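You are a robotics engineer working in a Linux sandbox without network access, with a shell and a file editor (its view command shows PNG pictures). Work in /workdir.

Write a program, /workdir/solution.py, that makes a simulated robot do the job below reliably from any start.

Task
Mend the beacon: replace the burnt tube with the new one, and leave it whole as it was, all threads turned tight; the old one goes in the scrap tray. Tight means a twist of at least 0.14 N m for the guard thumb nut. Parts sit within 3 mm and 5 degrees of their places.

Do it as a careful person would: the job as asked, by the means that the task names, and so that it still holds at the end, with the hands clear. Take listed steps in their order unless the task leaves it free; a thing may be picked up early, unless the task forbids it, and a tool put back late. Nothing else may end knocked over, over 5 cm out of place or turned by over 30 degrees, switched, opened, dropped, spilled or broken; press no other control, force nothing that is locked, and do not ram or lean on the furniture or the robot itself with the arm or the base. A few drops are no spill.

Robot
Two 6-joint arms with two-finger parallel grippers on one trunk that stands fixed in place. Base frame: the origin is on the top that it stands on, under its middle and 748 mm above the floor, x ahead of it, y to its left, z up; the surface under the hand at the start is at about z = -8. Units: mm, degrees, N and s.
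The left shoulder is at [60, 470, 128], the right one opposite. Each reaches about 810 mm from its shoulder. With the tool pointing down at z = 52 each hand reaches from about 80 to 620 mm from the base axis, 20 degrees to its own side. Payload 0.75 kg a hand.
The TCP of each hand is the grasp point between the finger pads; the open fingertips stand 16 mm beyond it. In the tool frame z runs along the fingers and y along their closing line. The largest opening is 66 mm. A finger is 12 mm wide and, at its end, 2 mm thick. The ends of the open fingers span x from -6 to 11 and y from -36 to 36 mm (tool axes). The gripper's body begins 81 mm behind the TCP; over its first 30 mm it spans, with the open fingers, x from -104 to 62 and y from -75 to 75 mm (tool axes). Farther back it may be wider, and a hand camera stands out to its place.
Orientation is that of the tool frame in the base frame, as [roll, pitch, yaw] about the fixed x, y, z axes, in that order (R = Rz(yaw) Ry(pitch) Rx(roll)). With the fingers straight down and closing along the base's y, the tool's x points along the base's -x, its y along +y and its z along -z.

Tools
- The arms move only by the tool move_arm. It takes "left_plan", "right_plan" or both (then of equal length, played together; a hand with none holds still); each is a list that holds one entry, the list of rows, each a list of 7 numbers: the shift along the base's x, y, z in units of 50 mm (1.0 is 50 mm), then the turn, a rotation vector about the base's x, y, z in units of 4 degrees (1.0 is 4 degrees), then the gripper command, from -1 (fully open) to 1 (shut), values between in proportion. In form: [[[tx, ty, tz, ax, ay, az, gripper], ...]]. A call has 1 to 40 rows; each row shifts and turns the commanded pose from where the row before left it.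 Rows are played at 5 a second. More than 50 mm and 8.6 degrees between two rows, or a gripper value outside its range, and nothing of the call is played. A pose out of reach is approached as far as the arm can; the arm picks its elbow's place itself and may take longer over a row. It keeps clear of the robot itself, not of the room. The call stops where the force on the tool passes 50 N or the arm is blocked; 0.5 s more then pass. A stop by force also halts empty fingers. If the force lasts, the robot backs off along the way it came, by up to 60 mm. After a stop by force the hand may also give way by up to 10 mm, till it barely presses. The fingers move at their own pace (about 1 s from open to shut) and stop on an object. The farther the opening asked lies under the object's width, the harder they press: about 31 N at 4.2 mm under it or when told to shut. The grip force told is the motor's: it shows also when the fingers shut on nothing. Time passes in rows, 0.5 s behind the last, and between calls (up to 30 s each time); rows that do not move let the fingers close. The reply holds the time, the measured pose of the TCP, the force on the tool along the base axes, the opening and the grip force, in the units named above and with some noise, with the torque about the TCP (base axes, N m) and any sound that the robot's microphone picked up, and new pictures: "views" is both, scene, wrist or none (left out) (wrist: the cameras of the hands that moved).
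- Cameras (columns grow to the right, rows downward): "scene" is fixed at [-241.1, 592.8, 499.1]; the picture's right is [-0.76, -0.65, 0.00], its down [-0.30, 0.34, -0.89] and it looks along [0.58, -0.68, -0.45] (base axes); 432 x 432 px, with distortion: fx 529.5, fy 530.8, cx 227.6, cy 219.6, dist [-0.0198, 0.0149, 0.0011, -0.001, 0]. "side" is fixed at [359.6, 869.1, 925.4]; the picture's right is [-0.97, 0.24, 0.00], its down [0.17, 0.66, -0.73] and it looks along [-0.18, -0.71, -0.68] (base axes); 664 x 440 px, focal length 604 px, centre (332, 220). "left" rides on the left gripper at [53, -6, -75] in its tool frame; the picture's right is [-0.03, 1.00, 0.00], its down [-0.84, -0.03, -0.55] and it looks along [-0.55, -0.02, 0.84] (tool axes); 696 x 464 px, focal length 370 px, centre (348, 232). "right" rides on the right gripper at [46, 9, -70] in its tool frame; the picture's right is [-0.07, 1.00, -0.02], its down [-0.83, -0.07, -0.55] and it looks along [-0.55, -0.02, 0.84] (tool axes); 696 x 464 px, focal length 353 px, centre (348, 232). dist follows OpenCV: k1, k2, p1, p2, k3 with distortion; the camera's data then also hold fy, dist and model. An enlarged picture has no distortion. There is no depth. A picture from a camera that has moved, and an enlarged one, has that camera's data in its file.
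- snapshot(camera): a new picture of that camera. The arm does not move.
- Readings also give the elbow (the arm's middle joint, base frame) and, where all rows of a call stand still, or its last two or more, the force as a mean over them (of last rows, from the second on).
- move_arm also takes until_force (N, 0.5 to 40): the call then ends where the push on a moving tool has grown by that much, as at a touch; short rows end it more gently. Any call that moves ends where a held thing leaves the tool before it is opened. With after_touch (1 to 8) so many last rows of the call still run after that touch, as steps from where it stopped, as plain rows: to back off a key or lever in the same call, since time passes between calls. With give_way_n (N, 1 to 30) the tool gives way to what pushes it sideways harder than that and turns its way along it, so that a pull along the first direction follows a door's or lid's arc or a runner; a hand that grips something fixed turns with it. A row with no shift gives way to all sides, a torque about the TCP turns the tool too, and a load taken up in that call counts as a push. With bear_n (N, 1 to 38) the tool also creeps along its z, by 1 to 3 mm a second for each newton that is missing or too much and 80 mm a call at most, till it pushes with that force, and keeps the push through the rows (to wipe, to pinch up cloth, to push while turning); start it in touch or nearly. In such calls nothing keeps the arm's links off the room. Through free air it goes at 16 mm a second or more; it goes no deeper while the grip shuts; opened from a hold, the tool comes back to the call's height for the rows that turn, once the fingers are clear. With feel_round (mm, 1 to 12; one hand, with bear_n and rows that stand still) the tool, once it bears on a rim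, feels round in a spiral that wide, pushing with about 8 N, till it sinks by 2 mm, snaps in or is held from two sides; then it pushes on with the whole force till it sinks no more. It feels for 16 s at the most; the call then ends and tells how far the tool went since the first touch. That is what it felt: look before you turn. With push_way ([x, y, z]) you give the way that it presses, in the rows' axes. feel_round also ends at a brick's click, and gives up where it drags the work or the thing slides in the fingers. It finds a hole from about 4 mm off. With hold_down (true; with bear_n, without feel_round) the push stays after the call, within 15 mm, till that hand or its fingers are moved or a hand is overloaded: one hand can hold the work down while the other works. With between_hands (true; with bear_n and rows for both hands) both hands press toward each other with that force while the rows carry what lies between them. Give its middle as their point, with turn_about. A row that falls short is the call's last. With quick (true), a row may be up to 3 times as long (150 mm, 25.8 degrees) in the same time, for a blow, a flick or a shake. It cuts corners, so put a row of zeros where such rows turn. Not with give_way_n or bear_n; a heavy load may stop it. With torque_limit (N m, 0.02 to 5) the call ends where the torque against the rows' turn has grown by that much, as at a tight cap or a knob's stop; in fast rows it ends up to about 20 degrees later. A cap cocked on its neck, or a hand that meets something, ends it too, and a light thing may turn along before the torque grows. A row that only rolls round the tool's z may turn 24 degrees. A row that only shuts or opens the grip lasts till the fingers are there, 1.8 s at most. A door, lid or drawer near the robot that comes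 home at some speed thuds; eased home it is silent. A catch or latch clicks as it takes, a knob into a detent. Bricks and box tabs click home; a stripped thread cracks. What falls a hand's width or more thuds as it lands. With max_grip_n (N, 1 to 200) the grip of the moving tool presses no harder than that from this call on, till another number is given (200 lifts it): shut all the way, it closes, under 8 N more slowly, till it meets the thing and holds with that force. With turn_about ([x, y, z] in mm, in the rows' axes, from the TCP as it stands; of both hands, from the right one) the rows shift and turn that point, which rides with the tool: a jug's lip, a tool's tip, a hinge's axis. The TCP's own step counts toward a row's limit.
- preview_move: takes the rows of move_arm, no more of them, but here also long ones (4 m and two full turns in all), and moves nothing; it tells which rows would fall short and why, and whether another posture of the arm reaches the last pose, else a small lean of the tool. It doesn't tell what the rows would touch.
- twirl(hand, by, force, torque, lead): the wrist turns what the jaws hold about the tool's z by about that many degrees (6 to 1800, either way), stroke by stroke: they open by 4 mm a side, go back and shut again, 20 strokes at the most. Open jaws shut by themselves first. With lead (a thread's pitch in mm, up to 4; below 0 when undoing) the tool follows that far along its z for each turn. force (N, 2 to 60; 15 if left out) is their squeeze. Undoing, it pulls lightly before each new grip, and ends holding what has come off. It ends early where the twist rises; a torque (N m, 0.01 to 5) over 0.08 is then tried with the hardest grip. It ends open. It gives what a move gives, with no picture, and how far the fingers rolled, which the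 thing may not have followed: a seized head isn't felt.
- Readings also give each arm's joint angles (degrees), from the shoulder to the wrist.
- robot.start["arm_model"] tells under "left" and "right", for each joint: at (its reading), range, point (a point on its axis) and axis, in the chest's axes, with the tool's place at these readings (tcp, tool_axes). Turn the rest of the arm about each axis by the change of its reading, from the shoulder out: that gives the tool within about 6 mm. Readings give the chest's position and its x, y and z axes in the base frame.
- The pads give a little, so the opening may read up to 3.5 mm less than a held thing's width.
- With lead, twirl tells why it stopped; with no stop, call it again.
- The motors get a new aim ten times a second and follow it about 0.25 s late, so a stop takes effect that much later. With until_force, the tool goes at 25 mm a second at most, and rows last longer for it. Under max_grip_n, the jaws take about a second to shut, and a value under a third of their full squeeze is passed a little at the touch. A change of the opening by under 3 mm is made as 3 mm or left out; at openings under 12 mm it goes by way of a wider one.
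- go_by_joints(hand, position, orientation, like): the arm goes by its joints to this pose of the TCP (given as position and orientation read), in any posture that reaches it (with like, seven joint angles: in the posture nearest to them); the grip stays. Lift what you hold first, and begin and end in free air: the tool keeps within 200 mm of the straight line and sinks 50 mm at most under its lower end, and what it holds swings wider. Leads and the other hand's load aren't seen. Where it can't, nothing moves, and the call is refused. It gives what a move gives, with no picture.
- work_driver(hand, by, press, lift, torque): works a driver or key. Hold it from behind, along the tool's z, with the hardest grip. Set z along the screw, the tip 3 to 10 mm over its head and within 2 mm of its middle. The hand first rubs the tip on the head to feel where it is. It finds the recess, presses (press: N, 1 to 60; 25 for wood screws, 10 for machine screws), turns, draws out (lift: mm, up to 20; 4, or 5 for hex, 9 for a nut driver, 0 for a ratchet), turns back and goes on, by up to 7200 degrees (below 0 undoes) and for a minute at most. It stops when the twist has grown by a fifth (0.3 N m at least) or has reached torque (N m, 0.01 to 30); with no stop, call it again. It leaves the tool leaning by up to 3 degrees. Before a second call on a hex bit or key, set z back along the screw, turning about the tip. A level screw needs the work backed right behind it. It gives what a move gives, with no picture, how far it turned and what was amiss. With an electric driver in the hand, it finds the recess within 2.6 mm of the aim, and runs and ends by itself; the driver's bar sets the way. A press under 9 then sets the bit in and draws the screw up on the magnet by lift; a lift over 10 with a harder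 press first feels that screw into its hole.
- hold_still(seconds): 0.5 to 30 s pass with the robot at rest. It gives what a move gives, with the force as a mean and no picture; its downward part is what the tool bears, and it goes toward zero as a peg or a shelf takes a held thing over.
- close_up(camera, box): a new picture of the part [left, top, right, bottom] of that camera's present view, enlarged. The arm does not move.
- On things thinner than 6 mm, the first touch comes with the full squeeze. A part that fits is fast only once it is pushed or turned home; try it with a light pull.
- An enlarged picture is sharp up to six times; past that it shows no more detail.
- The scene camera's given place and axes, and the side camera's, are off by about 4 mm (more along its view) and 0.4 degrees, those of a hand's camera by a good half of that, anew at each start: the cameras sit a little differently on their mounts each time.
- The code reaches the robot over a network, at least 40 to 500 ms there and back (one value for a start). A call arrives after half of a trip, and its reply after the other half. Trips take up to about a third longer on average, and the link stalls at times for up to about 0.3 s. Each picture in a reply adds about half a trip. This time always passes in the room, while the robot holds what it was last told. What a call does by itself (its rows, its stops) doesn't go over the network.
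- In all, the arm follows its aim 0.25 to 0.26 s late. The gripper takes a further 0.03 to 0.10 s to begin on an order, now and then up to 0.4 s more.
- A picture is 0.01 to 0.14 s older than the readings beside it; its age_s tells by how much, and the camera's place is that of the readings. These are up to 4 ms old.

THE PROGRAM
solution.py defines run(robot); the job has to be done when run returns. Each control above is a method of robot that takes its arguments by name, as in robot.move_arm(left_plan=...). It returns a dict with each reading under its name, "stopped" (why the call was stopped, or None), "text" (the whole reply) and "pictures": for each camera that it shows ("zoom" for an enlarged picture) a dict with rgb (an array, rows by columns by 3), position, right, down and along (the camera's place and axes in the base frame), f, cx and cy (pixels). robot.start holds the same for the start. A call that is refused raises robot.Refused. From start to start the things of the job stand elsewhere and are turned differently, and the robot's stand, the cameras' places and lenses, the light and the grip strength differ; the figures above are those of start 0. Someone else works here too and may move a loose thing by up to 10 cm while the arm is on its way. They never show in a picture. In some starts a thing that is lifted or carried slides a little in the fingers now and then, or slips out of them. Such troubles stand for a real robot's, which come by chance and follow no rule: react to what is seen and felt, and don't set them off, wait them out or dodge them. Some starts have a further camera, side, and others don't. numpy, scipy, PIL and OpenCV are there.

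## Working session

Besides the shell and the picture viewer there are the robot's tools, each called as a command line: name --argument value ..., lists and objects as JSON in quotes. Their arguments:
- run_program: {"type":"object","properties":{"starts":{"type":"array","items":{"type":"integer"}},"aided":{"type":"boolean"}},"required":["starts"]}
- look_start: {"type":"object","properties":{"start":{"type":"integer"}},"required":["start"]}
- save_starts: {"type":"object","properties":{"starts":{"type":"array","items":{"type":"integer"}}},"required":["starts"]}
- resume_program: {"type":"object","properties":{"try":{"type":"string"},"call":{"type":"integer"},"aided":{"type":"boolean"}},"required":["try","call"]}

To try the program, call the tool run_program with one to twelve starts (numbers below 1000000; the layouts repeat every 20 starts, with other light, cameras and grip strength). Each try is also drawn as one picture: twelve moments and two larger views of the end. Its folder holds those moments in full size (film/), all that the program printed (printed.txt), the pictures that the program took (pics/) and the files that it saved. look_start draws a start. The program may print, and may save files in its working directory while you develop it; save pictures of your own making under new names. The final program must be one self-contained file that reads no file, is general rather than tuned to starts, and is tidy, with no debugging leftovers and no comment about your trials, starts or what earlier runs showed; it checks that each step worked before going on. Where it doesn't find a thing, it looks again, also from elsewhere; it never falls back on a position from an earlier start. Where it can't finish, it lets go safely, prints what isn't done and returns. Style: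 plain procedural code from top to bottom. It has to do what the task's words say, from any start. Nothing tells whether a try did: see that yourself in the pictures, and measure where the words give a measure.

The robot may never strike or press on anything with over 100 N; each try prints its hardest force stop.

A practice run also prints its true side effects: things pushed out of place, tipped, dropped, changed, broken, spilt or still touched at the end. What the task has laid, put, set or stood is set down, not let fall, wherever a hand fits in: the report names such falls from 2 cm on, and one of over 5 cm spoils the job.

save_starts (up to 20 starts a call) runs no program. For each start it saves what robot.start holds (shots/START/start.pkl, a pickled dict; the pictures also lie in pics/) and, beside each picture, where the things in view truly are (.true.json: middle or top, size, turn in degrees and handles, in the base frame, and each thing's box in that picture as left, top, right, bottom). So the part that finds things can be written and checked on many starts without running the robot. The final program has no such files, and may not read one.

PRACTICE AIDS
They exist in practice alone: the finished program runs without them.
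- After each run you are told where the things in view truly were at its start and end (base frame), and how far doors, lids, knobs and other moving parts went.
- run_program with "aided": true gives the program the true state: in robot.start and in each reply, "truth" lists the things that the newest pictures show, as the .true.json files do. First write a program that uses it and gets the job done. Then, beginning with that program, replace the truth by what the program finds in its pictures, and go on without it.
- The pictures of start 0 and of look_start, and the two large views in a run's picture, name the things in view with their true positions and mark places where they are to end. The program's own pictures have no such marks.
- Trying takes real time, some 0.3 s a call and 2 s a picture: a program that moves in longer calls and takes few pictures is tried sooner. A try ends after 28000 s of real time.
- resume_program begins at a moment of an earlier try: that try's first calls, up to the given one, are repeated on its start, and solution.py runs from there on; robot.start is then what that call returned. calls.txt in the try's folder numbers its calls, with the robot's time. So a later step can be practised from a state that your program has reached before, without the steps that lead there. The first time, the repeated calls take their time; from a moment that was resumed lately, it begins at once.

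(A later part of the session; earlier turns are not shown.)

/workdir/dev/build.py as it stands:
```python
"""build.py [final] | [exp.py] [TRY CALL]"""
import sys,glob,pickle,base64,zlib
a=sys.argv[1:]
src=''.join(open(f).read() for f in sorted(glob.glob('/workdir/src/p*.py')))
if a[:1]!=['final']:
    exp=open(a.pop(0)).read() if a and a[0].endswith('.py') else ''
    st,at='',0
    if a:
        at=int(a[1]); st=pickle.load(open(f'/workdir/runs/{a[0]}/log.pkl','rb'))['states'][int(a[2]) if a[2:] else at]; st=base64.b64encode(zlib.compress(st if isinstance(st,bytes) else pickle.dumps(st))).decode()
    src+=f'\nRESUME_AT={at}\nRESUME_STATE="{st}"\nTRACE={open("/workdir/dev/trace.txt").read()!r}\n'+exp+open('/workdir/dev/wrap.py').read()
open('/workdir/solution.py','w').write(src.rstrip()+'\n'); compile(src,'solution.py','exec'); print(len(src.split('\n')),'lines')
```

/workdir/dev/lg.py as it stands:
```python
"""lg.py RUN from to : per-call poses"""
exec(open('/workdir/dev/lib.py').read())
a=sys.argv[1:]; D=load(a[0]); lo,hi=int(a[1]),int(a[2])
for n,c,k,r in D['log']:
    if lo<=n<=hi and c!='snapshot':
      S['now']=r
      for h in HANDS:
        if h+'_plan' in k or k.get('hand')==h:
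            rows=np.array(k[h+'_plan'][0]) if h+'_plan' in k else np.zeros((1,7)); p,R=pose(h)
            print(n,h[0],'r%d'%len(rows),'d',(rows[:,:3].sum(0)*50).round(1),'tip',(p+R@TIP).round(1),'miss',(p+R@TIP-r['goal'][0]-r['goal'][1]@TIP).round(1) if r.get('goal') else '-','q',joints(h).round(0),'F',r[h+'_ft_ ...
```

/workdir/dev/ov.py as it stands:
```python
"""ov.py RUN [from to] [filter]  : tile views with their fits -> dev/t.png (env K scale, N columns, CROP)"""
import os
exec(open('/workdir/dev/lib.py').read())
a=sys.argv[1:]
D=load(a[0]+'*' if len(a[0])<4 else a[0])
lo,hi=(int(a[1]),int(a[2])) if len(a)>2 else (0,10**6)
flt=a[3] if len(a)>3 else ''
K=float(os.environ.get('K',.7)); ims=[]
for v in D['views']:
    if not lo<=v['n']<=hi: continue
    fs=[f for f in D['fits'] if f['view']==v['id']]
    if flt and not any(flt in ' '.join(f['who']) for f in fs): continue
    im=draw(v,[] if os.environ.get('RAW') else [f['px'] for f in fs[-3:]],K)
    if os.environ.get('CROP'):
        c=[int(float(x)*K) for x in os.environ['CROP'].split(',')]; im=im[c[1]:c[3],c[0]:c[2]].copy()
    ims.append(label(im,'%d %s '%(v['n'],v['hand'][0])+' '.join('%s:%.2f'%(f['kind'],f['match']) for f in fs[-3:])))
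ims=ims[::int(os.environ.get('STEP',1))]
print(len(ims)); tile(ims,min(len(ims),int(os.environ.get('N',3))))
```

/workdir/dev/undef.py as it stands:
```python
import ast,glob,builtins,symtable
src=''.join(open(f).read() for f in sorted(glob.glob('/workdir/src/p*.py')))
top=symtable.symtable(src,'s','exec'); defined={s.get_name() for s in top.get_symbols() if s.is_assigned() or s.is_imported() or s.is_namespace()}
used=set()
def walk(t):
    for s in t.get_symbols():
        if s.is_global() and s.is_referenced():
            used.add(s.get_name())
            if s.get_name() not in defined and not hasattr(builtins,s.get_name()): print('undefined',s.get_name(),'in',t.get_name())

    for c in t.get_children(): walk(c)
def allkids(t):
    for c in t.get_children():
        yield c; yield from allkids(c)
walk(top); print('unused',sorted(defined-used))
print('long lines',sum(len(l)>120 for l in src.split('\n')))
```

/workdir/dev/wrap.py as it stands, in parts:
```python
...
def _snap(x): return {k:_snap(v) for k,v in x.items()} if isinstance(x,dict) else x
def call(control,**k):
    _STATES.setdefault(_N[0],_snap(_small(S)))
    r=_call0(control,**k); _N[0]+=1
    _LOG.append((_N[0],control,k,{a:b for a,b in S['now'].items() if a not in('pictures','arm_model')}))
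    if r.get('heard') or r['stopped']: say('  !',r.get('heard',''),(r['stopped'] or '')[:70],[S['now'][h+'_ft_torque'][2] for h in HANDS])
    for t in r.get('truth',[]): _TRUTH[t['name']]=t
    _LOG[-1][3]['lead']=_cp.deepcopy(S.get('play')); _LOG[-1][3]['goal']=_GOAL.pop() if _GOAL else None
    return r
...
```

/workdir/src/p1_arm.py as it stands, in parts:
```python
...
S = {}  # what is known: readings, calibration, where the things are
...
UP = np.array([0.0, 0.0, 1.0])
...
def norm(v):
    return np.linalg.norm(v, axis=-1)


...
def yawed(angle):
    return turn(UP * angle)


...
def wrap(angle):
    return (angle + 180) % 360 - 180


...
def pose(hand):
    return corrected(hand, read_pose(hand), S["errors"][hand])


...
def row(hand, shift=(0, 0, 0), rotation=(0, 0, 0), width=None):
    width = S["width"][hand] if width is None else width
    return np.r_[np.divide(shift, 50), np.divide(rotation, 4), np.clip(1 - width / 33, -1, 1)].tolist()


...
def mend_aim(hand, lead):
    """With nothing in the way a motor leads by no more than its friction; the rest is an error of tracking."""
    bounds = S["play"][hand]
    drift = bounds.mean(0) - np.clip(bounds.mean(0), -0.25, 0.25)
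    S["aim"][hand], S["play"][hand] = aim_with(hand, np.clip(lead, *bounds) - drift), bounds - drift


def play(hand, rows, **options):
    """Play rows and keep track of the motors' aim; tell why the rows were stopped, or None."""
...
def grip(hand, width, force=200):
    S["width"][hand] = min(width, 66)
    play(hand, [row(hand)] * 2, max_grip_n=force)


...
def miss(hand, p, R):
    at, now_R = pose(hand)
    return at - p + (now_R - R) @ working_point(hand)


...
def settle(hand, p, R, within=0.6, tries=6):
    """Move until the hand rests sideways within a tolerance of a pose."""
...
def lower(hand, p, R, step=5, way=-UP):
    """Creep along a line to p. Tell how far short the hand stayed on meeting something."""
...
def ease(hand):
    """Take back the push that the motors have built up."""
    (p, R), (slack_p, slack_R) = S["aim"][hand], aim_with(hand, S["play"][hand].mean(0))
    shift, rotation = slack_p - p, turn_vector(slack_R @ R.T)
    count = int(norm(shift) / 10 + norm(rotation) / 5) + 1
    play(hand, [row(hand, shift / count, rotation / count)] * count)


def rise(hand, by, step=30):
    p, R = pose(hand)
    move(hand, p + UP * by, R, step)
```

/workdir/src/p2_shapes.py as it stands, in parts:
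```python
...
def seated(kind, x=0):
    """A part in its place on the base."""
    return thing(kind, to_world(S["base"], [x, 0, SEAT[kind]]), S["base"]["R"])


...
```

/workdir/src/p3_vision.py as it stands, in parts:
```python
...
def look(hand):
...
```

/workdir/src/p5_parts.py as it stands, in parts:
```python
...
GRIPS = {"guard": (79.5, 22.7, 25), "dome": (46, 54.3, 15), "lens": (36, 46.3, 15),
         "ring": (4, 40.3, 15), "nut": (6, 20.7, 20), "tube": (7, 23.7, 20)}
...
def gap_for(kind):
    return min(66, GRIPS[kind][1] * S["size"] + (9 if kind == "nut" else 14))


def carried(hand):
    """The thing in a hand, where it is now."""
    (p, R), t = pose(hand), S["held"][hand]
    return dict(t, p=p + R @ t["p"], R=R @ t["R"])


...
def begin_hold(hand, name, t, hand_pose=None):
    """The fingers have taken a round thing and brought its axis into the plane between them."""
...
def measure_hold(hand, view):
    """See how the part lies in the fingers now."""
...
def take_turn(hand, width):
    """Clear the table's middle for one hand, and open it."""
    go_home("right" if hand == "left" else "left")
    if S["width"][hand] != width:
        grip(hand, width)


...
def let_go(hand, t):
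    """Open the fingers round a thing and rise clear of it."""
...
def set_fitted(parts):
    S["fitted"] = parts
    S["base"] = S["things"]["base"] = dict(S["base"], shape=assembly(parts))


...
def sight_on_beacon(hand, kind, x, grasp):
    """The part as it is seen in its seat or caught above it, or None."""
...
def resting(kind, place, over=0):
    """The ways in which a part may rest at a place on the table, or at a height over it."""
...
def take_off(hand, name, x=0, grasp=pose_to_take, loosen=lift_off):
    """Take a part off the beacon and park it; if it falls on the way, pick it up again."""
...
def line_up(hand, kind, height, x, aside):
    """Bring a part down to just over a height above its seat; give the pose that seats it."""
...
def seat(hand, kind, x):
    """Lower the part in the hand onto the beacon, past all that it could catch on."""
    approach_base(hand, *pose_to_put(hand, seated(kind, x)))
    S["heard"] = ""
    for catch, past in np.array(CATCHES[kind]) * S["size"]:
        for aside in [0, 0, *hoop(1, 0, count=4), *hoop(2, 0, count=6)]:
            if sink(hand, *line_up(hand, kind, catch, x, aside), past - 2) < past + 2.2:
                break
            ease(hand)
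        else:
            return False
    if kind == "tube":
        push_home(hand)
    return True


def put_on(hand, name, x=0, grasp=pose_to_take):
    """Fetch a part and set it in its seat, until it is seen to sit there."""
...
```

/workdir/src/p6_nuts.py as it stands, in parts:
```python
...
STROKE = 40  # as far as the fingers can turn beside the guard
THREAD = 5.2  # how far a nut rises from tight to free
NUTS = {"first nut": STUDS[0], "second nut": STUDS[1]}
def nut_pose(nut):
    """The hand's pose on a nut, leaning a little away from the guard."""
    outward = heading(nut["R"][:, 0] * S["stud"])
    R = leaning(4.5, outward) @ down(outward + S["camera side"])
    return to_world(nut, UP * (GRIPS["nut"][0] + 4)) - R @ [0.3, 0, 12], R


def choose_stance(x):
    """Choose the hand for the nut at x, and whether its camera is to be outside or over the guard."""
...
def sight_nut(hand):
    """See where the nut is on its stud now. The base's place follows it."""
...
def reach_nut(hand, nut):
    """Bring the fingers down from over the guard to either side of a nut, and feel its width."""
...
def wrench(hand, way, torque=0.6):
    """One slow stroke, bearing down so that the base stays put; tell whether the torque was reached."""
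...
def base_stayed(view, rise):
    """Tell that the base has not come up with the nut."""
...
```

View /workdir/dev/t.png

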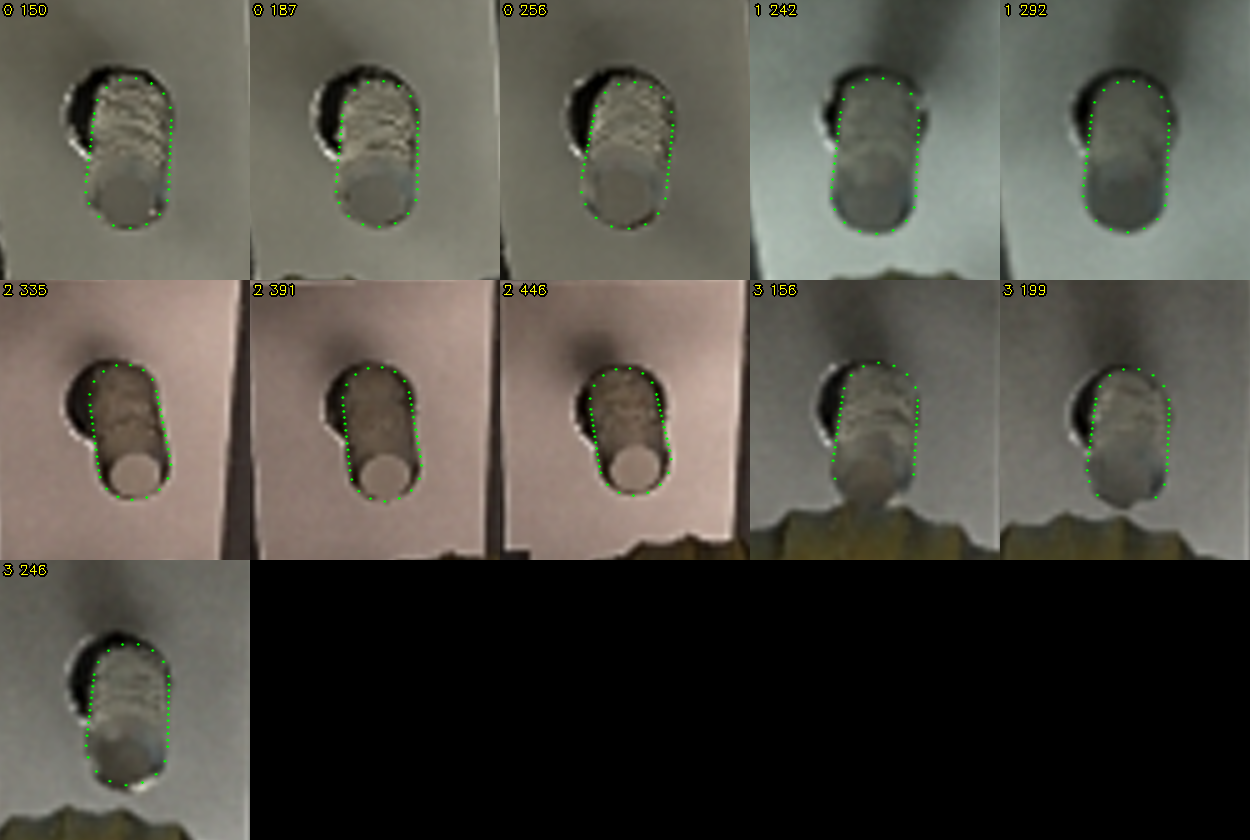

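```bash
cd /workdir && cat > dev/a.py <<'E'
import sys; sys.path.insert(0,'dev'); from ed import *
put('''
def centre_on_nut(hand, roll):
    """Centre the open fingers on the nut, rolled."""
    take_turn(hand, gap_for("nut"))
    sight_nut(hand)
    p, R = nut_pose(S["nut"])
    settle(hand, p, R @ yawed(roll), 1.2, 3)
    ease(hand)


def strokes(hand, way, count):
    """Quick strokes, so lightly gripped that the fingers slip before they would turn the base."""
    half = S["aim"][hand][1][:, 2] * way * STROKE / 2
    there = [row(hand, rotation=half * share, width=S["light grip"]) for share in (1, 1, 0)]
    back = [row(hand, rotation=-half * share) for share in (1, 1, 0)]
    stopped = play(hand, (there + back) * count, max_grip_n=200, quick=True, torque_limit=0.1)
    if stopped:
        centre_on_nut(hand, -way * STROKE / 2)
    return stopped or ""


def spin(hand, way):
    """Turn the nut on (way 1) or off (way -1) until it gets no farther; give how far it has come in all."""
    heights, rounds, stopped = S["nut heights"], 0, ""
    centre_on_nut(hand, -way * STROKE / 2)  # heights compare well only when seen from one side
    for _ in range(20):
        centre_on_nut(hand, -way * STROKE / 2)
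        heights.append(S["nut"]["p"][2])
        gone = way * (heights[0] - heights[-1])
        span = 1 if gone > THREAD - 0.8 else 2
        if "torque" in stopped or rounds >= span and way * (heights[-1 - span] - heights[-1]) < 0.4 * span:
            break
        stopped = strokes(hand, way, 6) or strokes(hand, way, 6)
        rounds = 0 if stopped else rounds + 1
    return gone


def lift_nut(hand, name):
    """Try with a light pull whether the nut comes off."""
    for way, count in ((1, 1), (-1, 2)):  # a turn back frees a nut that binds at the thread's end
        centre_on_nut(hand, -way * STROKE / 2)
        strokes(hand, way, count)
    centre_on_nut(hand, 0)
    grip(hand, 0, GRIPS["nut"][2])
    begin_hold(hand, name, S["nut"])
    p, R = pose(hand)
    if lower(hand, p + UP * 16, R, 4, UP) < 2 and base_stayed(look(hand), 16):
        return True
    lower(hand, p, R)
    ease(hand)
    del S["held"][hand]
    return False


def turn_off(hand, name, nut):
    """Unscrew a nut until it rises no more and lift it off; tell whether that worked."""
    reach_nut(hand, nut)
    set_fitted([part for part in S["fitted"] if part != ("nut", S["stud"])])
    risen = 0
    for attempt in range(6):
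        if risen < 2.2:
            wrench(hand, -1)
        risen = spin(hand, -1)
        if risen < 2.2 and attempt < 2:
            S["light grip"] -= 0.4
        elif lift_nut(hand, name):
            return True
    let_go(hand, S["nut"])
    return False


def turn_tight(hand, nut):
    """Run a nut down its thread and tighten it; tell whether it is down and tight."""
    reach_nut(hand, nut)
    for _ in range(6):
        run_down = spin(hand, 1) > THREAD - 1.7
        stiff = any(wrench(hand, 1, torque) for torque in (0.24, 0.24, 0.17))
        tight = run_down and stiff and wrench(hand, 1, 0.17)
        if tight:
            break
        if stiff and not run_down:  # it is cocked
            wrench(hand, -1)
            wrench(hand, -1)
        S["light grip"] -= 0.4
    let_go(hand, S["nut"])
    return tight


def unscrew(name):
    S["nut heights"] = []
    take_off(choose_stance(NUTS[name]), name, NUTS[name], nut_pose, turn_off)


def screw_on(name):
    x = NUTS[name]
    for _ in range(4):
        hand = choose_stance(x)
        if name in S["things"]:
            put_on(hand, name, x, nut_pose)
            S["nut heights"] = []
        nut = sight_on_beacon(hand, "nut", x, nut_pose)
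        try:
            if not nut:
                set_fitted(S["fitted"][:-1])
                S["things"][name] = resting("nut", seated("nut", x)["p"])[0]
            elif turn_tight(hand, nut):
                return
        except Slipped:
            let_go(hand, S["nut"])
    raise RuntimeError(f"the {name} could not be turned tight")


def sink(hand, p, R, height):
    """Lower a part to a height above its seat; tell whether it is then seen to be about there."""
    if lower(hand, p + UP * (height - 2), R, 2.5) > 5 and S["held"][hand]["kind"] == "nut":
        play(hand, [row(hand)] * 2, bear_n=3, feel_round=4, push_way=[0, 0, -1])
        mend_aim(hand, S["play"][hand].mean(0))
    measure_hold(hand, look(hand))
    t = carried(hand)
    return t["p"][2] < seated(t["kind"])["p"][2] + height + 2.2 and norm(miss(hand, p, R)[:2]) < 8
''')
sub('''            if sink(hand, *line_up(hand, kind, catch, x, aside), past - 2) < past + 2.2:
                break
            ease(hand)
''','''            if sink(hand, *line_up(hand, kind, catch, x, aside), past):
                break
            ease(hand)
            rise(hand, 10, 7)
''')
E
python dev/a.py; python dev/undef.py; grep sink runs/030_start5/say.txt | cut -c1-100 | head -20; python dev/lg.py 030_start5 700 745 | sed 's/ q .*//' | cut -c1-100
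```

```text
unused ['run']
long lines 4
[606 1098s]   sink(left [277.05  62.56  44.54] A) -> 6.48
[647 1151s]   sink(left [275.16  63.9   46.7 ] A) -> 36.23
[669 1175s]   sink(left [274.95  63.63  46.46] A) -> 0.64
[711 1226s]   sink(left [277.26  61.67  74.89] A) -> 37.73
[744 1263s]   sink(left [276.94  61.9   74.  ] A) -> 3.50
[788 1313s]   sink(left [276.96  61.88  73.94] A) -> -0.04
[830 1364s]   sink(left [276.81  61.99  84.17] A) -> 56.45
[874 1412s]   sink(left [276.69  62.24  84.26] A) -> 43.19
[920 1465s]   sink(left [277.04  62.33  85.01] A) -> 0.22
[960 1514s]   sink(left [276.76  62.47 123.82] A) -> 66.75
[989 1546s]   sink(left [277.54  62.84 123.29] A) -> 46.62
[1011 1570s]   sink(left [277.32  63.04 125.09] A) -> -0.38
[1049 1619s]   sink(left [228.67  23.75  53.92] A) -> 13.09
[1067 1639s]   sink(left [228.45  23.76  53.88] A) -> 12.71
[1097 1674s]   sink(left [229.44  24.21  53.61] A) -> 12.82
[1112 1691s]   sink(left [228.54  24.79  54.42] A) -> 4.26
[1211 1938s]   sink(left [319.01 104.02  51.4 ] A) -> 14.49
[1253 1987s]   sink(left [318.29 102.67  50.44] A) -> 14.64
[1294 2036s]   sink(left [319.9  103.36  51.27] A) -> 14.13
[1337 2086s]   sink(left [318.52 103.96  51.08] A) -> 14.54
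700 l r1 d [-0.6 -0.3 -1.1] tip [276.1  63.3 111.1] miss [ 0.9 -0.7  0.8]
701 l r1 d [-0.2 -0.4 -1.2] tip [275.7  62.9 110.4] miss [ 0.4 -1.1  1.7]
702 l r1 d [ 1.   0.1 -0.5] tip [275.9  63.  109.4] miss [ 0.7 -0.9  1.5]
703 l r1 d [-0.8 -0.6 -0.8] tip [275.5  61.8 109.2] miss [ 0.2 -2.   2.3]
704 l r1 d [ 0.6  1.6 -1.2] tip [275.   62.7 108.2] miss [-0.2 -1.1  1.5]
705 l r1 d [ 1.  -0.3 -1.3] tip [276.9  63.  107.1] miss [ 1.6 -0.8  1.3]
706 l r1 d [-1.3 -0.7 -1. ] tip [276.2  62.7 105.9] miss [ 0.9 -1.1  1.4]
707 l r1 d [-0.4  0.2 -1.6] tip [274.8  63.1 104.2] miss [-0.5 -0.7  0.8]
708 l r1 d [ 0.9  0.5 -2.2] tip [274.5  63.4 102.7] miss [-0.7 -0.4  1. ]
709 l r1 d [ 1.1 -0.4 -1.4] tip [276.4  62.8 100.9] miss [ 1.1 -1.   0.7]
710 l r1 d [0.3 0.6 6.8] tip [275.9  62.6  95.4] miss [ 0.8 -1.6 -3. ]
712 l r2 d [  0.9   2.  -18.6] tip [275.   64.3  87.9] miss [ 0.1 -0.2  2.4]
714 l r1 d [ 0.1 -0.5 -1.4] tip [275.7  63.5  87.6] miss [ 0.9 -0.9  1.7]
715 l r1 d [-0.4  0.  -1.6] tip [274.5  63.7  85.9] miss [-0.3 -0.7  0.9]
716 l r1 d [ 0.9  0.9 -2.5] tip [274.5  64.1  83.6] miss [-0.2 -0.3  0.1]
717 l r1 d [ 0.6 -0.2 -1.9] tip [276.3  65.2  81.5] miss [1.5 0.8 0.4]
718 l r1 d [-1.5 -0.9 -2.4] tip [275.1  64.9  79.3] miss [0.3 0.4 0.3]
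719 l r1 d [ 0. -1. -0.] tip [275.   63.8  79.1] miss [ 0.1 -0.6  0.7]
720 l r1 d [-0.   1.2 -0.7] tip [274.9  63.7  78.4] miss [ 0.1 -0.7  0. ]
721 l r2 d [ 1.8 -2.9 23.1] tip [274.9  63.9  85.5] miss [ 0.  -0.5 -0.3]
722 l r2 d [ -1.    2.2 -17.6] tip [275.8  63.2  84.2] miss [ 0.9 -1.1  1.1]
723 l r1 d [-1.1  0.5 -2.5] tip [274.9  63.5  80.5] miss [-0.  -0.8 -1.2]
724 l r1 d [ 0.4  0.5 -1.9] tip [274.3  64.1  78.7] miss [-0.6 -0.2  0.4]
725 l r2 d [ 2.4 -3.2 24. ] tip [275.7  64.1  87.7] miss [ 0.8 -0.2  1.9]
726 l r2 d [ -2.3   2.3 -17.2] tip [274.4  64.8  83.7] miss [-0.6  0.5 -1.6]
727 l r1 d [ 0.8 -0.4 -2.5] tip [275.8  62.9  82.9] miss [ 0.9 -1.3  1.7]
728 l r1 d [-0.7  0.6 -2. ] tip [275.8  63.   82.6] miss [ 0.9 -1.2  2.2]
729 l r1 d [-0.  -0.3 -1. ] tip [275.4  64.   79.9] miss [ 0.4 -0.2 -0.2]
730 l r1 d [-0.3  0.1 -1.5] tip [275.6  63.4  79.5] miss [ 0.6 -0.8  1.2]
731 l r1 d [-0.1 -0.1  0.4] tip [274.8  63.7  78.2] miss [-0.3 -0.4 -0.2]
732 l r1 d [ 0.9 -0.3 -2.5] tip [275.2  62.6  77.5] miss [ 0.1 -1.5  1.9]
733 l r1 d [-2.8 -1.9 10.3] tip [275.7  63.5  75.6] miss [ 0.9 -0.9  0.5]
734 l r1 d [ -0.6  -0.  -12.8] tip [275.   63.8  74.1] miss [ 0.2 -0.5  1. ]
735 l r1 d [-0.3  0.5 -2.5] tip [274.9  63.4  73.1] miss [ 0.2 -0.9  1.5]
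736 l r1 d [ 0.9  0.2 -1.6] tip [275.1  63.4  71. ] miss [ 0.4 -0.9  0.4]
737 l r1 d [ 0.2 -0.1 -1.6] tip [275.2  63.   68. ] miss [ 0.5 -1.2 -0.5]
738 l r1 d [ 0.4 -0.4 -1. ] tip [275.6  62.7  67.6] miss [ 0.8 -1.4  2.2]
739 l r1 d [-1.4  0.9 -1.8] tip [275.1  63.9  66.2] miss [ 0.3 -0.1  1.1]
740 l r1 d [-0.  -0.8 -2.4] tip [274.8  63.3  64.3] miss [-0.  -0.9  0.6]
741 l r1 d [ 1.5  0.2 -1.5] tip [274.9  63.3  61.7] miss [ 0.2 -0.7 -0.1]
742 l r1 d [ 2.7  0.7 10.2] tip [275.   63.   61.5] miss [ 0.2 -1.4  2.2]
743 l r1 d [  0.3   2.7 -13.2] tip [276.1  64.1  61.4] miss [ 1.4 -0.4  2.4]
745 l r2 d [ 0.3 -4.2 11.3] tip [275.8  64.3  61.5] miss -
```

```bash
cd /workdir && python - <<'E'
s=open('dev/wrap.py').read()
s=s.replace("def call(control,**k):\n","_T0=_tm.time()\ndef call(control,**k):\n    if _tm.time()-_T0>3600 or S['now']['t']>3300: raise KeyError('dev time cap')\n",1)
open('dev/wrap.py','w').write(s)
E
python dev/build.py
```

```text
1997 lines
```

run_program --starts '[6,7,8,9,10,11,12,13,15,17,18,19]' --aided true

```text
start 6: the program ran to its end; ended at 1613 s after 1053 calls; force stops 0; side effects: none; picture: runs/034_start6/film.png
truly, at the start (base frame, mm): beacon base middle [175.0, 117.0, 25.0], turned -92.0 degrees; new tube middle [351.0, 322.0, 12.0], turned 132.0 degrees; amber dome middle [175.0, 117.0, 69.0], turned -92.0 degrees; wire guard middle [175.0, 117.0, 82.0], turned -92.0 degrees; guard thumb nut middle [177.0, 177.0, 46.0], turned -92.0 degrees; guard thumb nut middle [172.0, 57.0, 47.0], turned 20.0 degrees; scrap top [215.0, -211.0, 0.0], turned 97.0 degrees; leaflet middle [453.0, -165.0, 128.0], turned -101.0 degrees; spare tube holder middle [335.0, 176.0, 6.0], turned -125.0 degrees; scrap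 tray middle [215.0, -211.0, 14.0], turned 97.0 degrees; fuse bin middle [519.0, 437.0, 54.0], turned -85.0 degrees
truly, at the end (base frame, mm): beacon base middle [191.0, 112.0, 25.0], turned -102.0 degrees; new tube middle [191.0, 112.0, 51.0], turned -102.0 degrees; amber dome middle [190.0, 112.0, 69.0], turned -106.0 degrees; wire guard middle [190.0, 111.0, 82.0], turned -102.0 degrees; guard thumb nut middle [203.0, 170.0, 46.0], turned -164.0 degrees; guard thumb nut middle [179.0, 53.0, 46.0], turned -88.0 degrees; burnt tube middle [215.0, -198.0, 28.0], turned 61.0 degrees; scrap top [215.0, -211.0, 0.0], turned 97.0 degrees; leaflet middle [453.0, -165.0, 128.0], turned -101.0 degrees; scrap tray middle [215.0, -211.0, 14.0], turned 97.0 degrees; fuse bin middle [519.0, 437.0, 54.0], turned -85.0 degrees; spare tube holder middle [335.0, 176.0, 6.0], turned -125.0 degrees; alarm clock middle [464.0, -557.0, 73.0], turned -57.0 degrees
real 1577.5464985370636 cpu 68.861133986

start 7: the program ran to its end; ended at 1265 s after 846 calls; force stops 0; side effects: none; picture: runs/034_start7/film.png
truly, at the start (base frame, mm): beacon base middle [150.0, 5.0, 24.0], turned -89.0 degrees; new tube middle [215.0, 339.0, 11.0], turned -177.0 degrees; amber dome middle [150.0, 5.0, 66.0], turned -89.0 degrees; wire guard middle [150.0, 5.0, 80.0], turned -89.0 degrees; guard thumb nut middle [149.0, 64.0, 44.0], turned -89.0 degrees; guard thumb nut middle [150.0, -53.0, 44.0], turned 51.0 degrees; scrap top [259.0, -253.0, 0.0], turned -105.0 degrees; leaflet middle [471.0, 151.0, 135.0], turned -96.0 degrees; scrap tray middle [259.0, -253.0, 13.0], turned -105.0 degrees; spare tube holder middle [312.0, 406.0, 34.0], turned 140.0 degrees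; alarm clock middle [483.0, -538.0, 67.0], turned -127.0 degrees
truly, at the end (base frame, mm): beacon base middle [150.0, 9.0, 24.0], turned -91.0 degrees; new tube middle [150.0, 9.0, 49.0], turned -91.0 degrees; amber dome middle [150.0, 11.0, 66.0], turned -92.0 degrees; wire guard middle [150.0, 10.0, 80.0], turned -91.0 degrees; guard thumb nut middle [176.0, 128.0, 3.0], turned -3.0 degrees; guard thumb nut middle [178.0, -129.0, 3.0], turned -48.0 degrees; burnt tube middle [247.0, -260.0, 15.0], turned -94.0 degrees; scrap top [259.0, -253.0, 0.0], turned -105.0 degrees; spare tube holder middle [312.0, 406.0, 34.0], turned 140.0 degrees; scrap tray middle [259.0, -253.0, 13.0], turned -105.0 degrees; leaflet middle [471.0, 151.0, 135.0], turned -96.0 degrees; fuse bin middle [477.0, 582.0, 63.0], turned -102.0 degrees; alarm clock middle [483.0, -538.0, 67.0], turned -127.0 degrees
Stopped: the beacon's base was not found. Not done: put on the guard; turn the first nut tight; turn the second nut tight
real 1140.0602524280548 cpu 63.428974773

start 8: the program ran to its end; ended at 1607 s after 986 calls; force stops 0; side effects: none; picture: runs/034_start8/film.png
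truly, at the start (base frame, mm): beacon base middle [245.0, 81.0, 18.0], turned -133.0 degrees; new tube middle [259.0, 218.0, 6.0], turned 60.0 degrees; amber dome middle [245.0, 81.0, 60.0], turned -133.0 degrees; wire guard middle [245.0, 81.0, 73.0], turned -133.0 degrees; guard thumb nut middle [285.0, 123.0, 38.0], turned -133.0 degrees; guard thumb nut middle [205.0, 39.0, 39.0], turned 12.0 degrees; scrap top [359.0, -204.0, -5.0], turned -88.0 degrees; scrap tray middle [359.0, -204.0, 10.0], turned -88.0 degrees; leaflet middle [550.0, 124.0, 128.0], turned -94.0 degrees; spare tube holder middle [374.0, 439.0, 0.0], turned -133.0 degrees
truly, at the end (base frame, mm): beacon base middle [242.0, 90.0, 18.0], turned -131.0 degrees; new tube middle [242.0, 90.0, 43.0], turned -131.0 degrees; amber dome middle [243.0, 90.0, 60.0], turned -131.0 degrees; wire guard middle [241.0, 90.0, 73.0], turned -131.0 degrees; guard thumb nut middle [279.0, 134.0, 38.0], turned 128.0 degrees; guard thumb nut middle [204.0, 46.0, 38.0], turned -6.0 degrees; burnt tube middle [367.0, -207.0, 22.0], turned 32.0 degrees; scrap top [359.0, -204.0, -5.0], turned -88.0 degrees; spare tube holder middle [374.0, 439.0, 0.0], turned -133.0 degrees; scrap tray middle [359.0, -204.0, 10.0], turned -88.0 degrees; leaflet middle [550.0, 124.0, 128.0], turned -94.0 degrees; fuse bin middle [534.0, 586.0, 49.0], turned -48.0 degrees; alarm clock middle [633.0, -384.0, 71.0], turned -93.0 degrees
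real 1581.234103679657 cpu 61.160620947

start 9: the program ran to its end; ended at 1572 s after 1043 calls; force stops 0; side effects: none; picture: runs/034_start9/film.png
truly, at the start (base frame, mm): beacon base middle [133.0, 111.0, 25.0], turned -99.0 degrees; new tube middle [264.0, -72.0, 13.0], turned -158.0 degrees; amber dome middle [133.0, 111.0, 67.0], turned -99.0 degrees; wire guard middle [133.0, 111.0, 81.0], turned -99.0 degrees; guard thumb nut middle [142.0, 168.0, 46.0], turned 169.0 degrees; guard thumb nut middle [124.0, 54.0, 45.0], turned -99.0 degrees; scrap top [146.0, -209.0, 2.0], turned -74.0 degrees; leaflet middle [476.0, -161.0, 127.0], turned -95.0 degrees; spare tube holder middle [352.0, 215.0, 7.0], turned -148.0 degrees; scrap tray middle [146.0, -209.0, 14.0], turned -74.0 degrees; fuse bin middle [527.0, 412.0, 63.0], turned -102.0 degrees
truly, at the end (base frame, mm): beacon base middle [134.0, 112.0, 25.0], turned -107.0 degrees; new tube middle [134.0, 112.0, 50.0], turned -107.0 degrees; amber dome middle [135.0, 114.0, 67.0], turned -108.0 degrees; wire guard middle [135.0, 112.0, 80.0], turned -107.0 degrees; guard thumb nut middle [151.0, 168.0, 45.0], turned 52.0 degrees; guard thumb nut middle [117.0, 57.0, 45.0], turned -131.0 degrees; burnt tube middle [142.0, -236.0, 17.0], turned -108.0 degrees; scrap top [146.0, -209.0, 2.0], turned -74.0 degrees; leaflet middle [476.0, -161.0, 127.0], turned -95.0 degrees; fuse bin middle [527.0, 412.0, 63.0], turned -102.0 degrees; spare tube holder middle [352.0, 215.0, 7.0], turned -148.0 degrees; scrap tray middle [146.0, -209.0, 14.0], turned -74.0 degrees; alarm clock middle [423.0, -662.0, 80.0], turned -113.0 degrees
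real 1679.6570823192596 cpu 61.462457238

start 10: the program ran to its end; ended at 1012 s after 570 calls; force stops 0; side effects: beacon burnt on the floor; beacon burnt was dropped, not set down; picture: runs/034_start10/film.png
truly, at the start (base frame, mm): beacon base middle [287.0, 93.0, 27.0], turned -120.0 degrees; new tube middle [275.0, 222.0, 14.0], turned -46.0 degrees; amber dome middle [288.0, 93.0, 73.0], turned -123.0 degrees; wire guard middle [287.0, 93.0, 87.0], turned -120.0 degrees; guard thumb nut middle [318.0, 147.0, 49.0], turned -120.0 degrees; guard thumb nut middle [255.0, 40.0, 50.0], turned -166.0 degrees; scrap top [229.0, -145.0, 2.0], turned -171.0 degrees; leaflet middle [512.0, -22.0, 139.0], turned -107.0 degrees; scrap tray middle [229.0, -145.0, 14.0], turned -171.0 degrees; spare tube holder middle [380.0, 284.0, 8.0], turned -45.0 degrees
truly, at the end (base frame, mm): beacon base middle [285.0, 97.0, 27.0], turned -118.0 degrees; new tube middle [86.0, 89.0, 30.0], turned -82.0 degrees; reflector ring middle [133.0, 177.0, 6.0], turned -120.0 degrees; clear inner lens middle [267.0, 268.0, 29.0], turned -121.0 degrees; amber dome middle [403.0, 178.0, 37.0], turned -121.0 degrees; wire guard middle [167.0, -19.0, 46.0], turned -178.0 degrees; guard thumb nut middle [209.0, 180.0, 5.0], turned -19.0 degrees; guard thumb nut middle [176.0, 116.0, 5.0], turned -119.0 degrees; scrap top [229.0, -145.0, 2.0], turned -171.0 degrees; spare tube holder middle [380.0, 284.0, 8.0], turned -45.0 degrees; alarm clock middle [426.0, -568.0, 76.0], turned -172.0 degrees; scrap tray middle [229.0, -145.0, 14.0], turned -171.0 degrees; fuse bin middle [634.0, 415.0, 61.0], turned -82.0 degrees; leaflet middle [543.0, -39.0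, 139.0], turned -104.0 degrees
Stopped: the burnt tube was not found. Not done: put the burnt tube in the tray; put on the new tube; put on the ring; put on the lens; put on the dome; put on the guard; turn the first nut tight; turn the second nut tight
real 1098.5391862392426 cpu 218.921064327

start 11: the program ran to its end; ended at 1159 s after 766 calls; force stops 0; side effects: none; picture: runs/034_start11/film.png
truly, at the start (base frame, mm): beacon base middle [186.0, 166.0, 24.0], turned -29.0 degrees; new tube middle [339.0, 210.0, 11.0], turned 33.0 degrees; amber dome middle [186.0, 166.0, 67.0], turned -29.0 degrees; wire guard middle [186.0, 166.0, 81.0], turned -29.0 degrees; guard thumb nut middle [134.0, 195.0, 46.0], turned 172.0 degrees; guard thumb nut middle [238.0, 137.0, 45.0], turned 85.0 degrees; scrap top [249.0, -52.0, 0.0], turned -121.0 degrees; alarm clock middle [438.0, -503.0, 68.0], turned -100.0 degrees; spare tube holder middle [365.0, 357.0, 6.0], turned -71.0 degrees; fuse bin middle [562.0, 530.0, 59.0], turned -97.0 degrees
truly, at the end (base frame, mm): beacon base middle [189.0, 177.0, 24.0], turned -36.0 degrees; new tube middle [189.0, 177.0, 50.0], turned -36.0 degrees; amber dome middle [189.0, 177.0, 67.0], turned -34.0 degrees; wire guard middle [188.0, 177.0, 81.0], turned -36.0 degrees; guard thumb nut middle [107.0, 88.0, 3.0], turned -129.0 degrees; guard thumb nut middle [288.0, 226.0, 3.0], turned 88.0 degrees; burnt tube middle [264.0, -46.0, 16.0], turned -94.0 degrees; scrap top [249.0, -51.0, 0.0], turned -121.0 degrees; spare tube holder middle [365.0, 357.0, 6.0], turned -71.0 degrees; alarm clock middle [438.0, -503.0, 68.0], turned -100.0 degrees; fuse bin middle [562.0, 530.0, 59.0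], turned -97.0 degrees; scrap tray middle [249.0, -51.0, 13.0], turned -121.0 degrees
Stopped: the beacon's base was not found. Not done: put on the guard; turn the first nut tight; turn the second nut tight
real 1077.6208319664001 cpu 61.380484641

start 12: the program ran to its end; ended at 1054 s after 799 calls; force stops 0; side effects: none; picture: runs/034_start12/film.png
truly, at the start (base frame, mm): beacon base middle [226.0, 201.0, 22.0], turned -91.0 degrees; new tube middle [234.0, 480.0, 9.0], turned 42.0 degrees; amber dome middle [226.0, 201.0, 64.0], turned -91.0 degrees; wire guard middle [226.0, 201.0, 78.0], turned -91.0 degrees; guard thumb nut middle [228.0, 260.0, 42.0], turned -91.0 degrees; guard thumb nut middle [225.0, 143.0, 44.0], turned -55.0 degrees; scrap top [193.0, 9.0, -2.0], turned -158.0 degrees; spare tube holder middle [290.0, 399.0, 32.0], turned -138.0 degrees; alarm clock middle [649.0, -322.0, 75.0], turned -82.0 degrees; fuse bin middle [440.0, 617.0, 54.0], turned -95.0 degrees
truly, at the end (base frame, mm): beacon base middle [233.0, 200.0, 22.0], turned -97.0 degrees; new tube middle [233.0, 200.0, 47.0], turned -97.0 degrees; amber dome middle [234.0, 201.0, 64.0], turned -101.0 degrees; wire guard middle [233.0, 199.0, 78.0], turned -97.0 degrees; guard thumb nut middle [349.0, 211.0, 1.0], turned -64.0 degrees; guard thumb nut middle [122.0, 133.0, 1.0], turned -170.0 degrees; burnt tube middle [205.0, 5.0, 13.0], turned -24.0 degrees; scrap top [193.0, 9.0, -2.0], turned -157.0 degrees; spare tube holder middle [290.0, 399.0, 32.0], turned -138.0 degrees; leaflet middle [513.0, 115.0, 123.0], turned -77.0 degrees; fuse bin middle [446.0, 646.0, 54.0], turned -96.0 degrees; alarm clock middle [649.0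, -322.0, 75.0], turned -82.0 degrees
Stopped: the beacon's base was not found. Not done: put on the guard; turn the first nut tight; turn the second nut tight
real 1058.4754836559296 cpu 85.827136848

start 13: the program ran to its end; ended at 1915 s after 1066 calls; force stops 0; side effects: none; picture: runs/034_start13/film.png
truly, at the start (base frame, mm): beacon base middle [201.0, 54.0, 25.0], turned -129.0 degrees; new tube middle [186.0, 321.0, 12.0], turned 42.0 degrees; amber dome middle [201.0, 54.0, 69.0], turned -129.0 degrees; wire guard middle [201.0, 54.0, 83.0], turned -129.0 degrees; guard thumb nut middle [239.0, 101.0, 46.0], turned -129.0 degrees; guard thumb nut middle [163.0, 7.0, 46.0], turned -129.0 degrees; scrap top [381.0, -252.0, 1.0], turned -86.0 degrees; scrap tray middle [381.0, -252.0, 15.0], turned -86.0 degrees; leaflet middle [567.0, -15.0, 135.0], turned -94.0 degrees; spare tube holder middle [452.0, 353.0, 36.0], turned -52.0 degrees
truly, at the end (base frame, mm): beacon base middle [198.0, 62.0, 25.0], turned -135.0 degrees; new tube middle [198.0, 62.0, 51.0], turned -135.0 degrees; amber dome middle [197.0, 61.0, 69.0], turned -137.0 degrees; wire guard middle [198.0, 62.0, 83.0], turned -135.0 degrees; guard thumb nut middle [240.0, 104.0, 46.0], turned -28.0 degrees; guard thumb nut middle [155.0, 20.0, 46.0], turned 41.0 degrees; burnt tube middle [383.0, -247.0, 28.0], turned -21.0 degrees; scrap top [381.0, -252.0, 1.0], turned -86.0 degrees; spare tube holder middle [452.0, 353.0, 36.0], turned -52.0 degrees; scrap tray middle [381.0, -252.0, 15.0], turned -86.0 degrees; alarm clock middle [522.0, -498.0, 70.0], turned -89.0 degrees; fuse bin middle [605.0, 526.0, 61.0], turned -44.0 degrees
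real 1854.147174835205 cpu 55.428413988

start 15: the program ran to its end; ended at 966 s after 559 calls; force stops 0; side effects: none; picture: runs/034_start15/film.png
truly, at the start (base frame, mm): beacon base middle [161.0, 46.0, 24.0], turned -65.0 degrees; new tube middle [26.0, 241.0, 11.0], turned -116.0 degrees; amber dome middle [160.0, 47.0, 68.0], turned -65.0 degrees; wire guard middle [160.0, 47.0, 81.0], turned -65.0 degrees; guard thumb nut middle [135.0, 100.0, 46.0], turned -108.0 degrees; guard thumb nut middle [186.0, -8.0, 45.0], turned 107.0 degrees; scrap top [186.0, -234.0, 0.0], turned -89.0 degrees; leaflet middle [380.0, -4.0, 131.0], turned -91.0 degrees; scrap tray middle [186.0, -234.0, 15.0], turned -89.0 degrees; spare tube holder middle [267.0, 336.0, 35.0], turned -23.0 degrees; alarm clock middle [384.0, -496.0, 77.0], turned -122.0 degrees
truly, at the end (base frame, mm): beacon base middle [162.0, 48.0, 24.0], turned -64.0 degrees; new tube middle [74.0, -90.0, 27.0], turned 32.0 degrees; reflector ring middle [153.0, 204.0, 3.0], turned -64.0 degrees; clear inner lens middle [239.0, 186.0, 26.0], turned -61.0 degrees; amber dome middle [63.0, 205.0, 33.0], turned -65.0 degrees; wire guard middle [376.0, 310.0, 42.0], turned -66.0 degrees; guard thumb nut middle [228.0, 145.0, 3.0], turned -149.0 degrees; guard thumb nut middle [154.0, -96.0, 3.0], turned 21.0 degrees; burnt tube middle [288.0, 238.0, 12.0], turned -56.0 degrees; scrap top [186.0, -234.0, 0.0], turned -89.0 degrees; spare tube holder middle [267.0, 336.0, 35.0], turned -23.0 degrees; alarm clock middle [384.0, -496.0, 77.0], turned -122.0 degrees; fuse bin middle [402.0, 544.0, 62.0], turned -93.0 degrees; scrap tray middle [186.0, -234.0, 15.0],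 turned -89.0 degrees; leaflet middle [380.0, -4.0, 131.0], turned -91.0 degrees
Stopped: the scrap tray was not found. Not done: put the burnt tube in the tray; put on the new tube; put on the ring; put on the lens; put on the dome; put on the guard; turn the first nut tight; turn the second nut tight
real 1116.6131925582886 cpu 190.905742201

start 17: the program ran to its end; ended at 1807 s after 1042 calls; force stops 0; side effects: none; picture: runs/034_start17/film.png
truly, at the start (base frame, mm): beacon base middle [252.0, -43.0, 23.0], turned -84.0 degrees; new tube middle [141.0, 142.0, 10.0], turned 124.0 degrees; amber dome middle [252.0, -43.0, 67.0], turned -84.0 degrees; wire guard middle [252.0, -43.0, 80.0], turned -84.0 degrees; guard thumb nut middle [246.0, 17.0, 46.0], turned -19.0 degrees; guard thumb nut middle [258.0, -102.0, 45.0], turned -142.0 degrees; scrap top [343.0, -207.0, -1.0], turned -78.0 degrees; leaflet middle [472.0, 129.0, 132.0], turned -87.0 degrees; scrap tray middle [343.0, -207.0, 12.0], turned -78.0 degrees; alarm clock middle [516.0, -434.0, 71.0], turned -66.0 degrees; spare tube holder middle [293.0, 387.0, 5.0], turned -80.0 degrees
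truly, at the end (base frame, mm): beacon base middle [252.0, -42.0, 23.0], turned -83.0 degrees; new tube middle [253.0, -42.0, 49.0], turned -83.0 degrees; amber dome middle [253.0, -43.0, 67.0], turned -83.0 degrees; wire guard middle [252.0, -42.0, 80.0], turned -82.0 degrees; guard thumb nut middle [245.0, 17.0, 44.0], turned 113.0 degrees; guard thumb nut middle [260.0, -102.0, 44.0], turned -44.0 degrees; burnt tube middle [326.0, -202.0, 14.0], turned 141.0 degrees; scrap top [343.0, -207.0, -1.0], turned -78.0 degrees; spare tube holder middle [293.0, 387.0, 5.0], turned -80.0 degrees; scrap tray middle [343.0, -207.0, 12.0], turned -78.0 degrees; alarm clock middle [516.0, -434.0, 71.0], turned -66.0 degrees; leaflet middle [472.0, 129.0, 132.0], turned -87.0 degrees; fuse bin middle [434.0, 599.0, 56.0], turned -57.0 degrees
real 1665.538444519043 cpu 63.47278215

start 18: the program ran to its end; ended at 1967 s after 1055 calls; force stops 0; side effects: lamp bin was pushed out of place; picture: runs/034_start18/film.png
truly, at the start (base frame, mm): beacon base middle [208.0, 59.0, 23.0], turned -45.0 degrees; new tube middle [400.0, 43.0, 11.0], turned -44.0 degrees; amber dome middle [208.0, 59.0, 65.0], turned -45.0 degrees; wire guard middle [208.0, 59.0, 78.0], turned -45.0 degrees; guard thumb nut middle [168.0, 100.0, 43.0], turned -45.0 degrees; guard thumb nut middle [249.0, 18.0, 43.0], turned -45.0 degrees; scrap top [318.0, -140.0, 0.0], turned -84.0 degrees; scrap tray middle [318.0, -140.0, 14.0], turned -84.0 degrees; spare tube holder middle [309.0, 200.0, 33.0], turned -18.0 degrees; leaflet middle [579.0, -47.0, 135.0], turned -90.0 degrees; fuse bin middle [543.0, 412.0, 62.0], turned -87.0 degrees
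truly, at the end (base frame, mm): beacon base middle [203.0, 64.0, 23.0], turned -47.0 degrees; new tube middle [203.0, 64.0, 48.0], turned -47.0 degrees; amber dome middle [202.0, 64.0, 65.0], turned -47.0 degrees; wire guard middle [202.0, 64.0, 78.0], turned -47.0 degrees; guard thumb nut middle [163.0, 106.0, 43.0], turned -6.0 degrees; guard thumb nut middle [242.0, 22.0, 43.0], turned -14.0 degrees; burnt tube middle [315.0, -141.0, 26.0], turned 56.0 degrees; scrap top [318.0, -140.0, 0.0], turned -84.0 degrees; spare tube holder middle [309.0, 200.0, 33.0], turned -18.0 degrees; fuse bin middle [515.0, 472.0, 62.0], turned -34.0 degrees; scrap tray middle [318.0, -140.0, 14.0], turned -84.0 degrees
real 2024.5708560943604 cpu 290.252688255

start 19: the program ran to its end; ended at 1175 s after 828 calls; force stops 0; side effects: none; picture: runs/034_start19/film.png
truly, at the start (base frame, mm): beacon base middle [207.0, 67.0, 26.0], turned -116.0 degrees; new tube middle [317.0, 387.0, 13.0], turned -135.0 degrees; amber dome middle [207.0, 67.0, 69.0], turned -116.0 degrees; wire guard middle [207.0, 67.0, 82.0], turned -116.0 degrees; guard thumb nut middle [232.0, 120.0, 46.0], turned -116.0 degrees; guard thumb nut middle [181.0, 14.0, 47.0], turned -98.0 degrees; scrap top [204.0, -252.0, 2.0], turned -109.0 degrees; leaflet middle [433.0, -11.0, 129.0], turned -104.0 degrees; spare tube holder middle [317.0, 250.0, 36.0], turned -168.0 degrees; scrap tray middle [204.0, -252.0, 15.0], turned -109.0 degrees
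truly, at the end (base frame, mm): beacon base middle [207.0, 73.0, 26.0], turned -124.0 degrees; new tube middle [207.0, 73.0, 51.0], turned -124.0 degrees; amber dome middle [208.0, 72.0, 69.0], turned -120.0 degrees; wire guard middle [207.0, 72.0, 82.0], turned -124.0 degrees; guard thumb nut middle [282.0, 164.0, 5.0], turned -28.0 degrees; guard thumb nut middle [100.0, 115.0, 5.0], turned -38.0 degrees; burnt tube middle [207.0, -265.0, 17.0], turned -25.0 degrees; scrap top [204.0, -252.0, 2.0], turned -109.0 degrees; spare tube holder middle [317.0, 250.0, 36.0], turned -168.0 degrees; alarm clock middle [333.0, -520.0, 80.0], turned -174.0 degrees; scrap tray middle [204.0, -252.0, 15.0], turned -109.0 degrees; fuse bin middle [556.0, 496.0, 58.0], turned -109.0 degrees; leaflet middle [433.0, -11.0, 129.0], turned -104.0 degrees
Stopped: the beacon's base was not found. Not done: put on the guard; turn the first nut tight; turn the second nut tight
real 1124.6759865283966 cpu 64.262791702
```

```bash
cd /workdir; for s in 7 11 12 19; do echo == $s; tail -12 runs/034_start$s/say.txt | cut -c1-130; done; K=0.5 N=4 python dev/ov.py 034_start19 800 828
```

```text
== 7
[737 1134s]   sink(left [152.19  11.23  90.34] A) -> False
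[752 1148s]   sink(left [153.08  11.12  89.98] A) -> True
[764 1159s]   sink(left [151.97  10.63  90.37] A) -> True
[770 1166s]   sight_on_beacon(left dome 0) -> <dome [147.8  11.9  29. ] yaw -91.8 tilt 0.1 m 0.92>
[770 1166s]   put_on(left dome) -> None
[770 1166s] MARK put_on(left guard)
[800 1200s]   sink(left [152.2   10.98 126.49] A) -> True
[829 1227s]   sink(left [151.96  10.89 127.38] A) -> True
[837 1238s]   find_base(left) -> None
[841 1248s]   find_base(left) -> None
[845 1258s]   find_base(left) -> None
[846 1265s] MARK end
== 11
[643 1006s] MARK put_on(left dome)
[677 1042s]   sink(left [196.67 176.41  88.91] A) -> True
[693 1057s]   sink(left [196.78 176.48  88.88] A) -> True
[699 1064s]   sight_on_beacon(left dome 0) -> <dome [195.4 173.1  28.5] yaw -36.0 tilt 0.3 m 0.94>
[699 1064s]   put_on(left dome) -> None
[699 1064s] MARK put_on(left guard)
[731 1099s]   sink(left [196.4  175.88 127.47] A) -> True
[749 1116s]   sink(left [196.17 175.31 127.74] A) -> True
[757 1127s]   find_base(left) -> None
[761 1140s]   find_base(left) -> None
[765 1153s]   find_base(left) -> None
[766 1159s] MARK end
== 12
[673 925s] MARK put_on(left dome)
[702 951s]   sink(left [243.62 196.16  85.91] A) -> True
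[719 964s]   sink(left [244.22 196.35  85.46] A) -> True
[725 969s]   sight_on_beacon(left dome 0) -> <dome [241.2 196.9  25.9] yaw -97.7 tilt 0.4 m 0.83>
[725 969s]   put_on(left dome) -> None
[725 969s] MARK put_on(left guard)
[755 996s]   sink(left [242.31 196.23 123.74] A) -> True
[778 1013s]   sink(left [242.37 196.79 123.49] A) -> True
[786 1022s]   find_base(left) -> None
[792 1035s]   find_base(left) -> None
[798 1048s]   find_base(left) -> None
[799 1054s] MARK end
== 19
[698 1041s] MARK put_on(left dome)
[730 1072s]   sink(left [207.73  68.43  91.2 ] A) -> True
[752 1091s]   sink(left [207.15  68.91  91.03] A) -> True
[758 1097s]   sight_on_beacon(left dome 0) -> <dome [207.6  69.2  32.5] yaw -124.6 tilt 0.4 m 0.81>
[758 1097s]   put_on(left dome) -> None
[758 1097s] MARK put_on(left guard)
[789 1127s]   sink(left [207.87  68.19 129.82] A) -> True
[811 1145s]   sink(left [208.18  68.6  130.32] A) -> True
[819 1154s]   find_base(left) -> None
[823 1161s]   find_base(left) -> None
[827 1169s]   find_base(left) -> None
[828 1175s] MARK end
7
```

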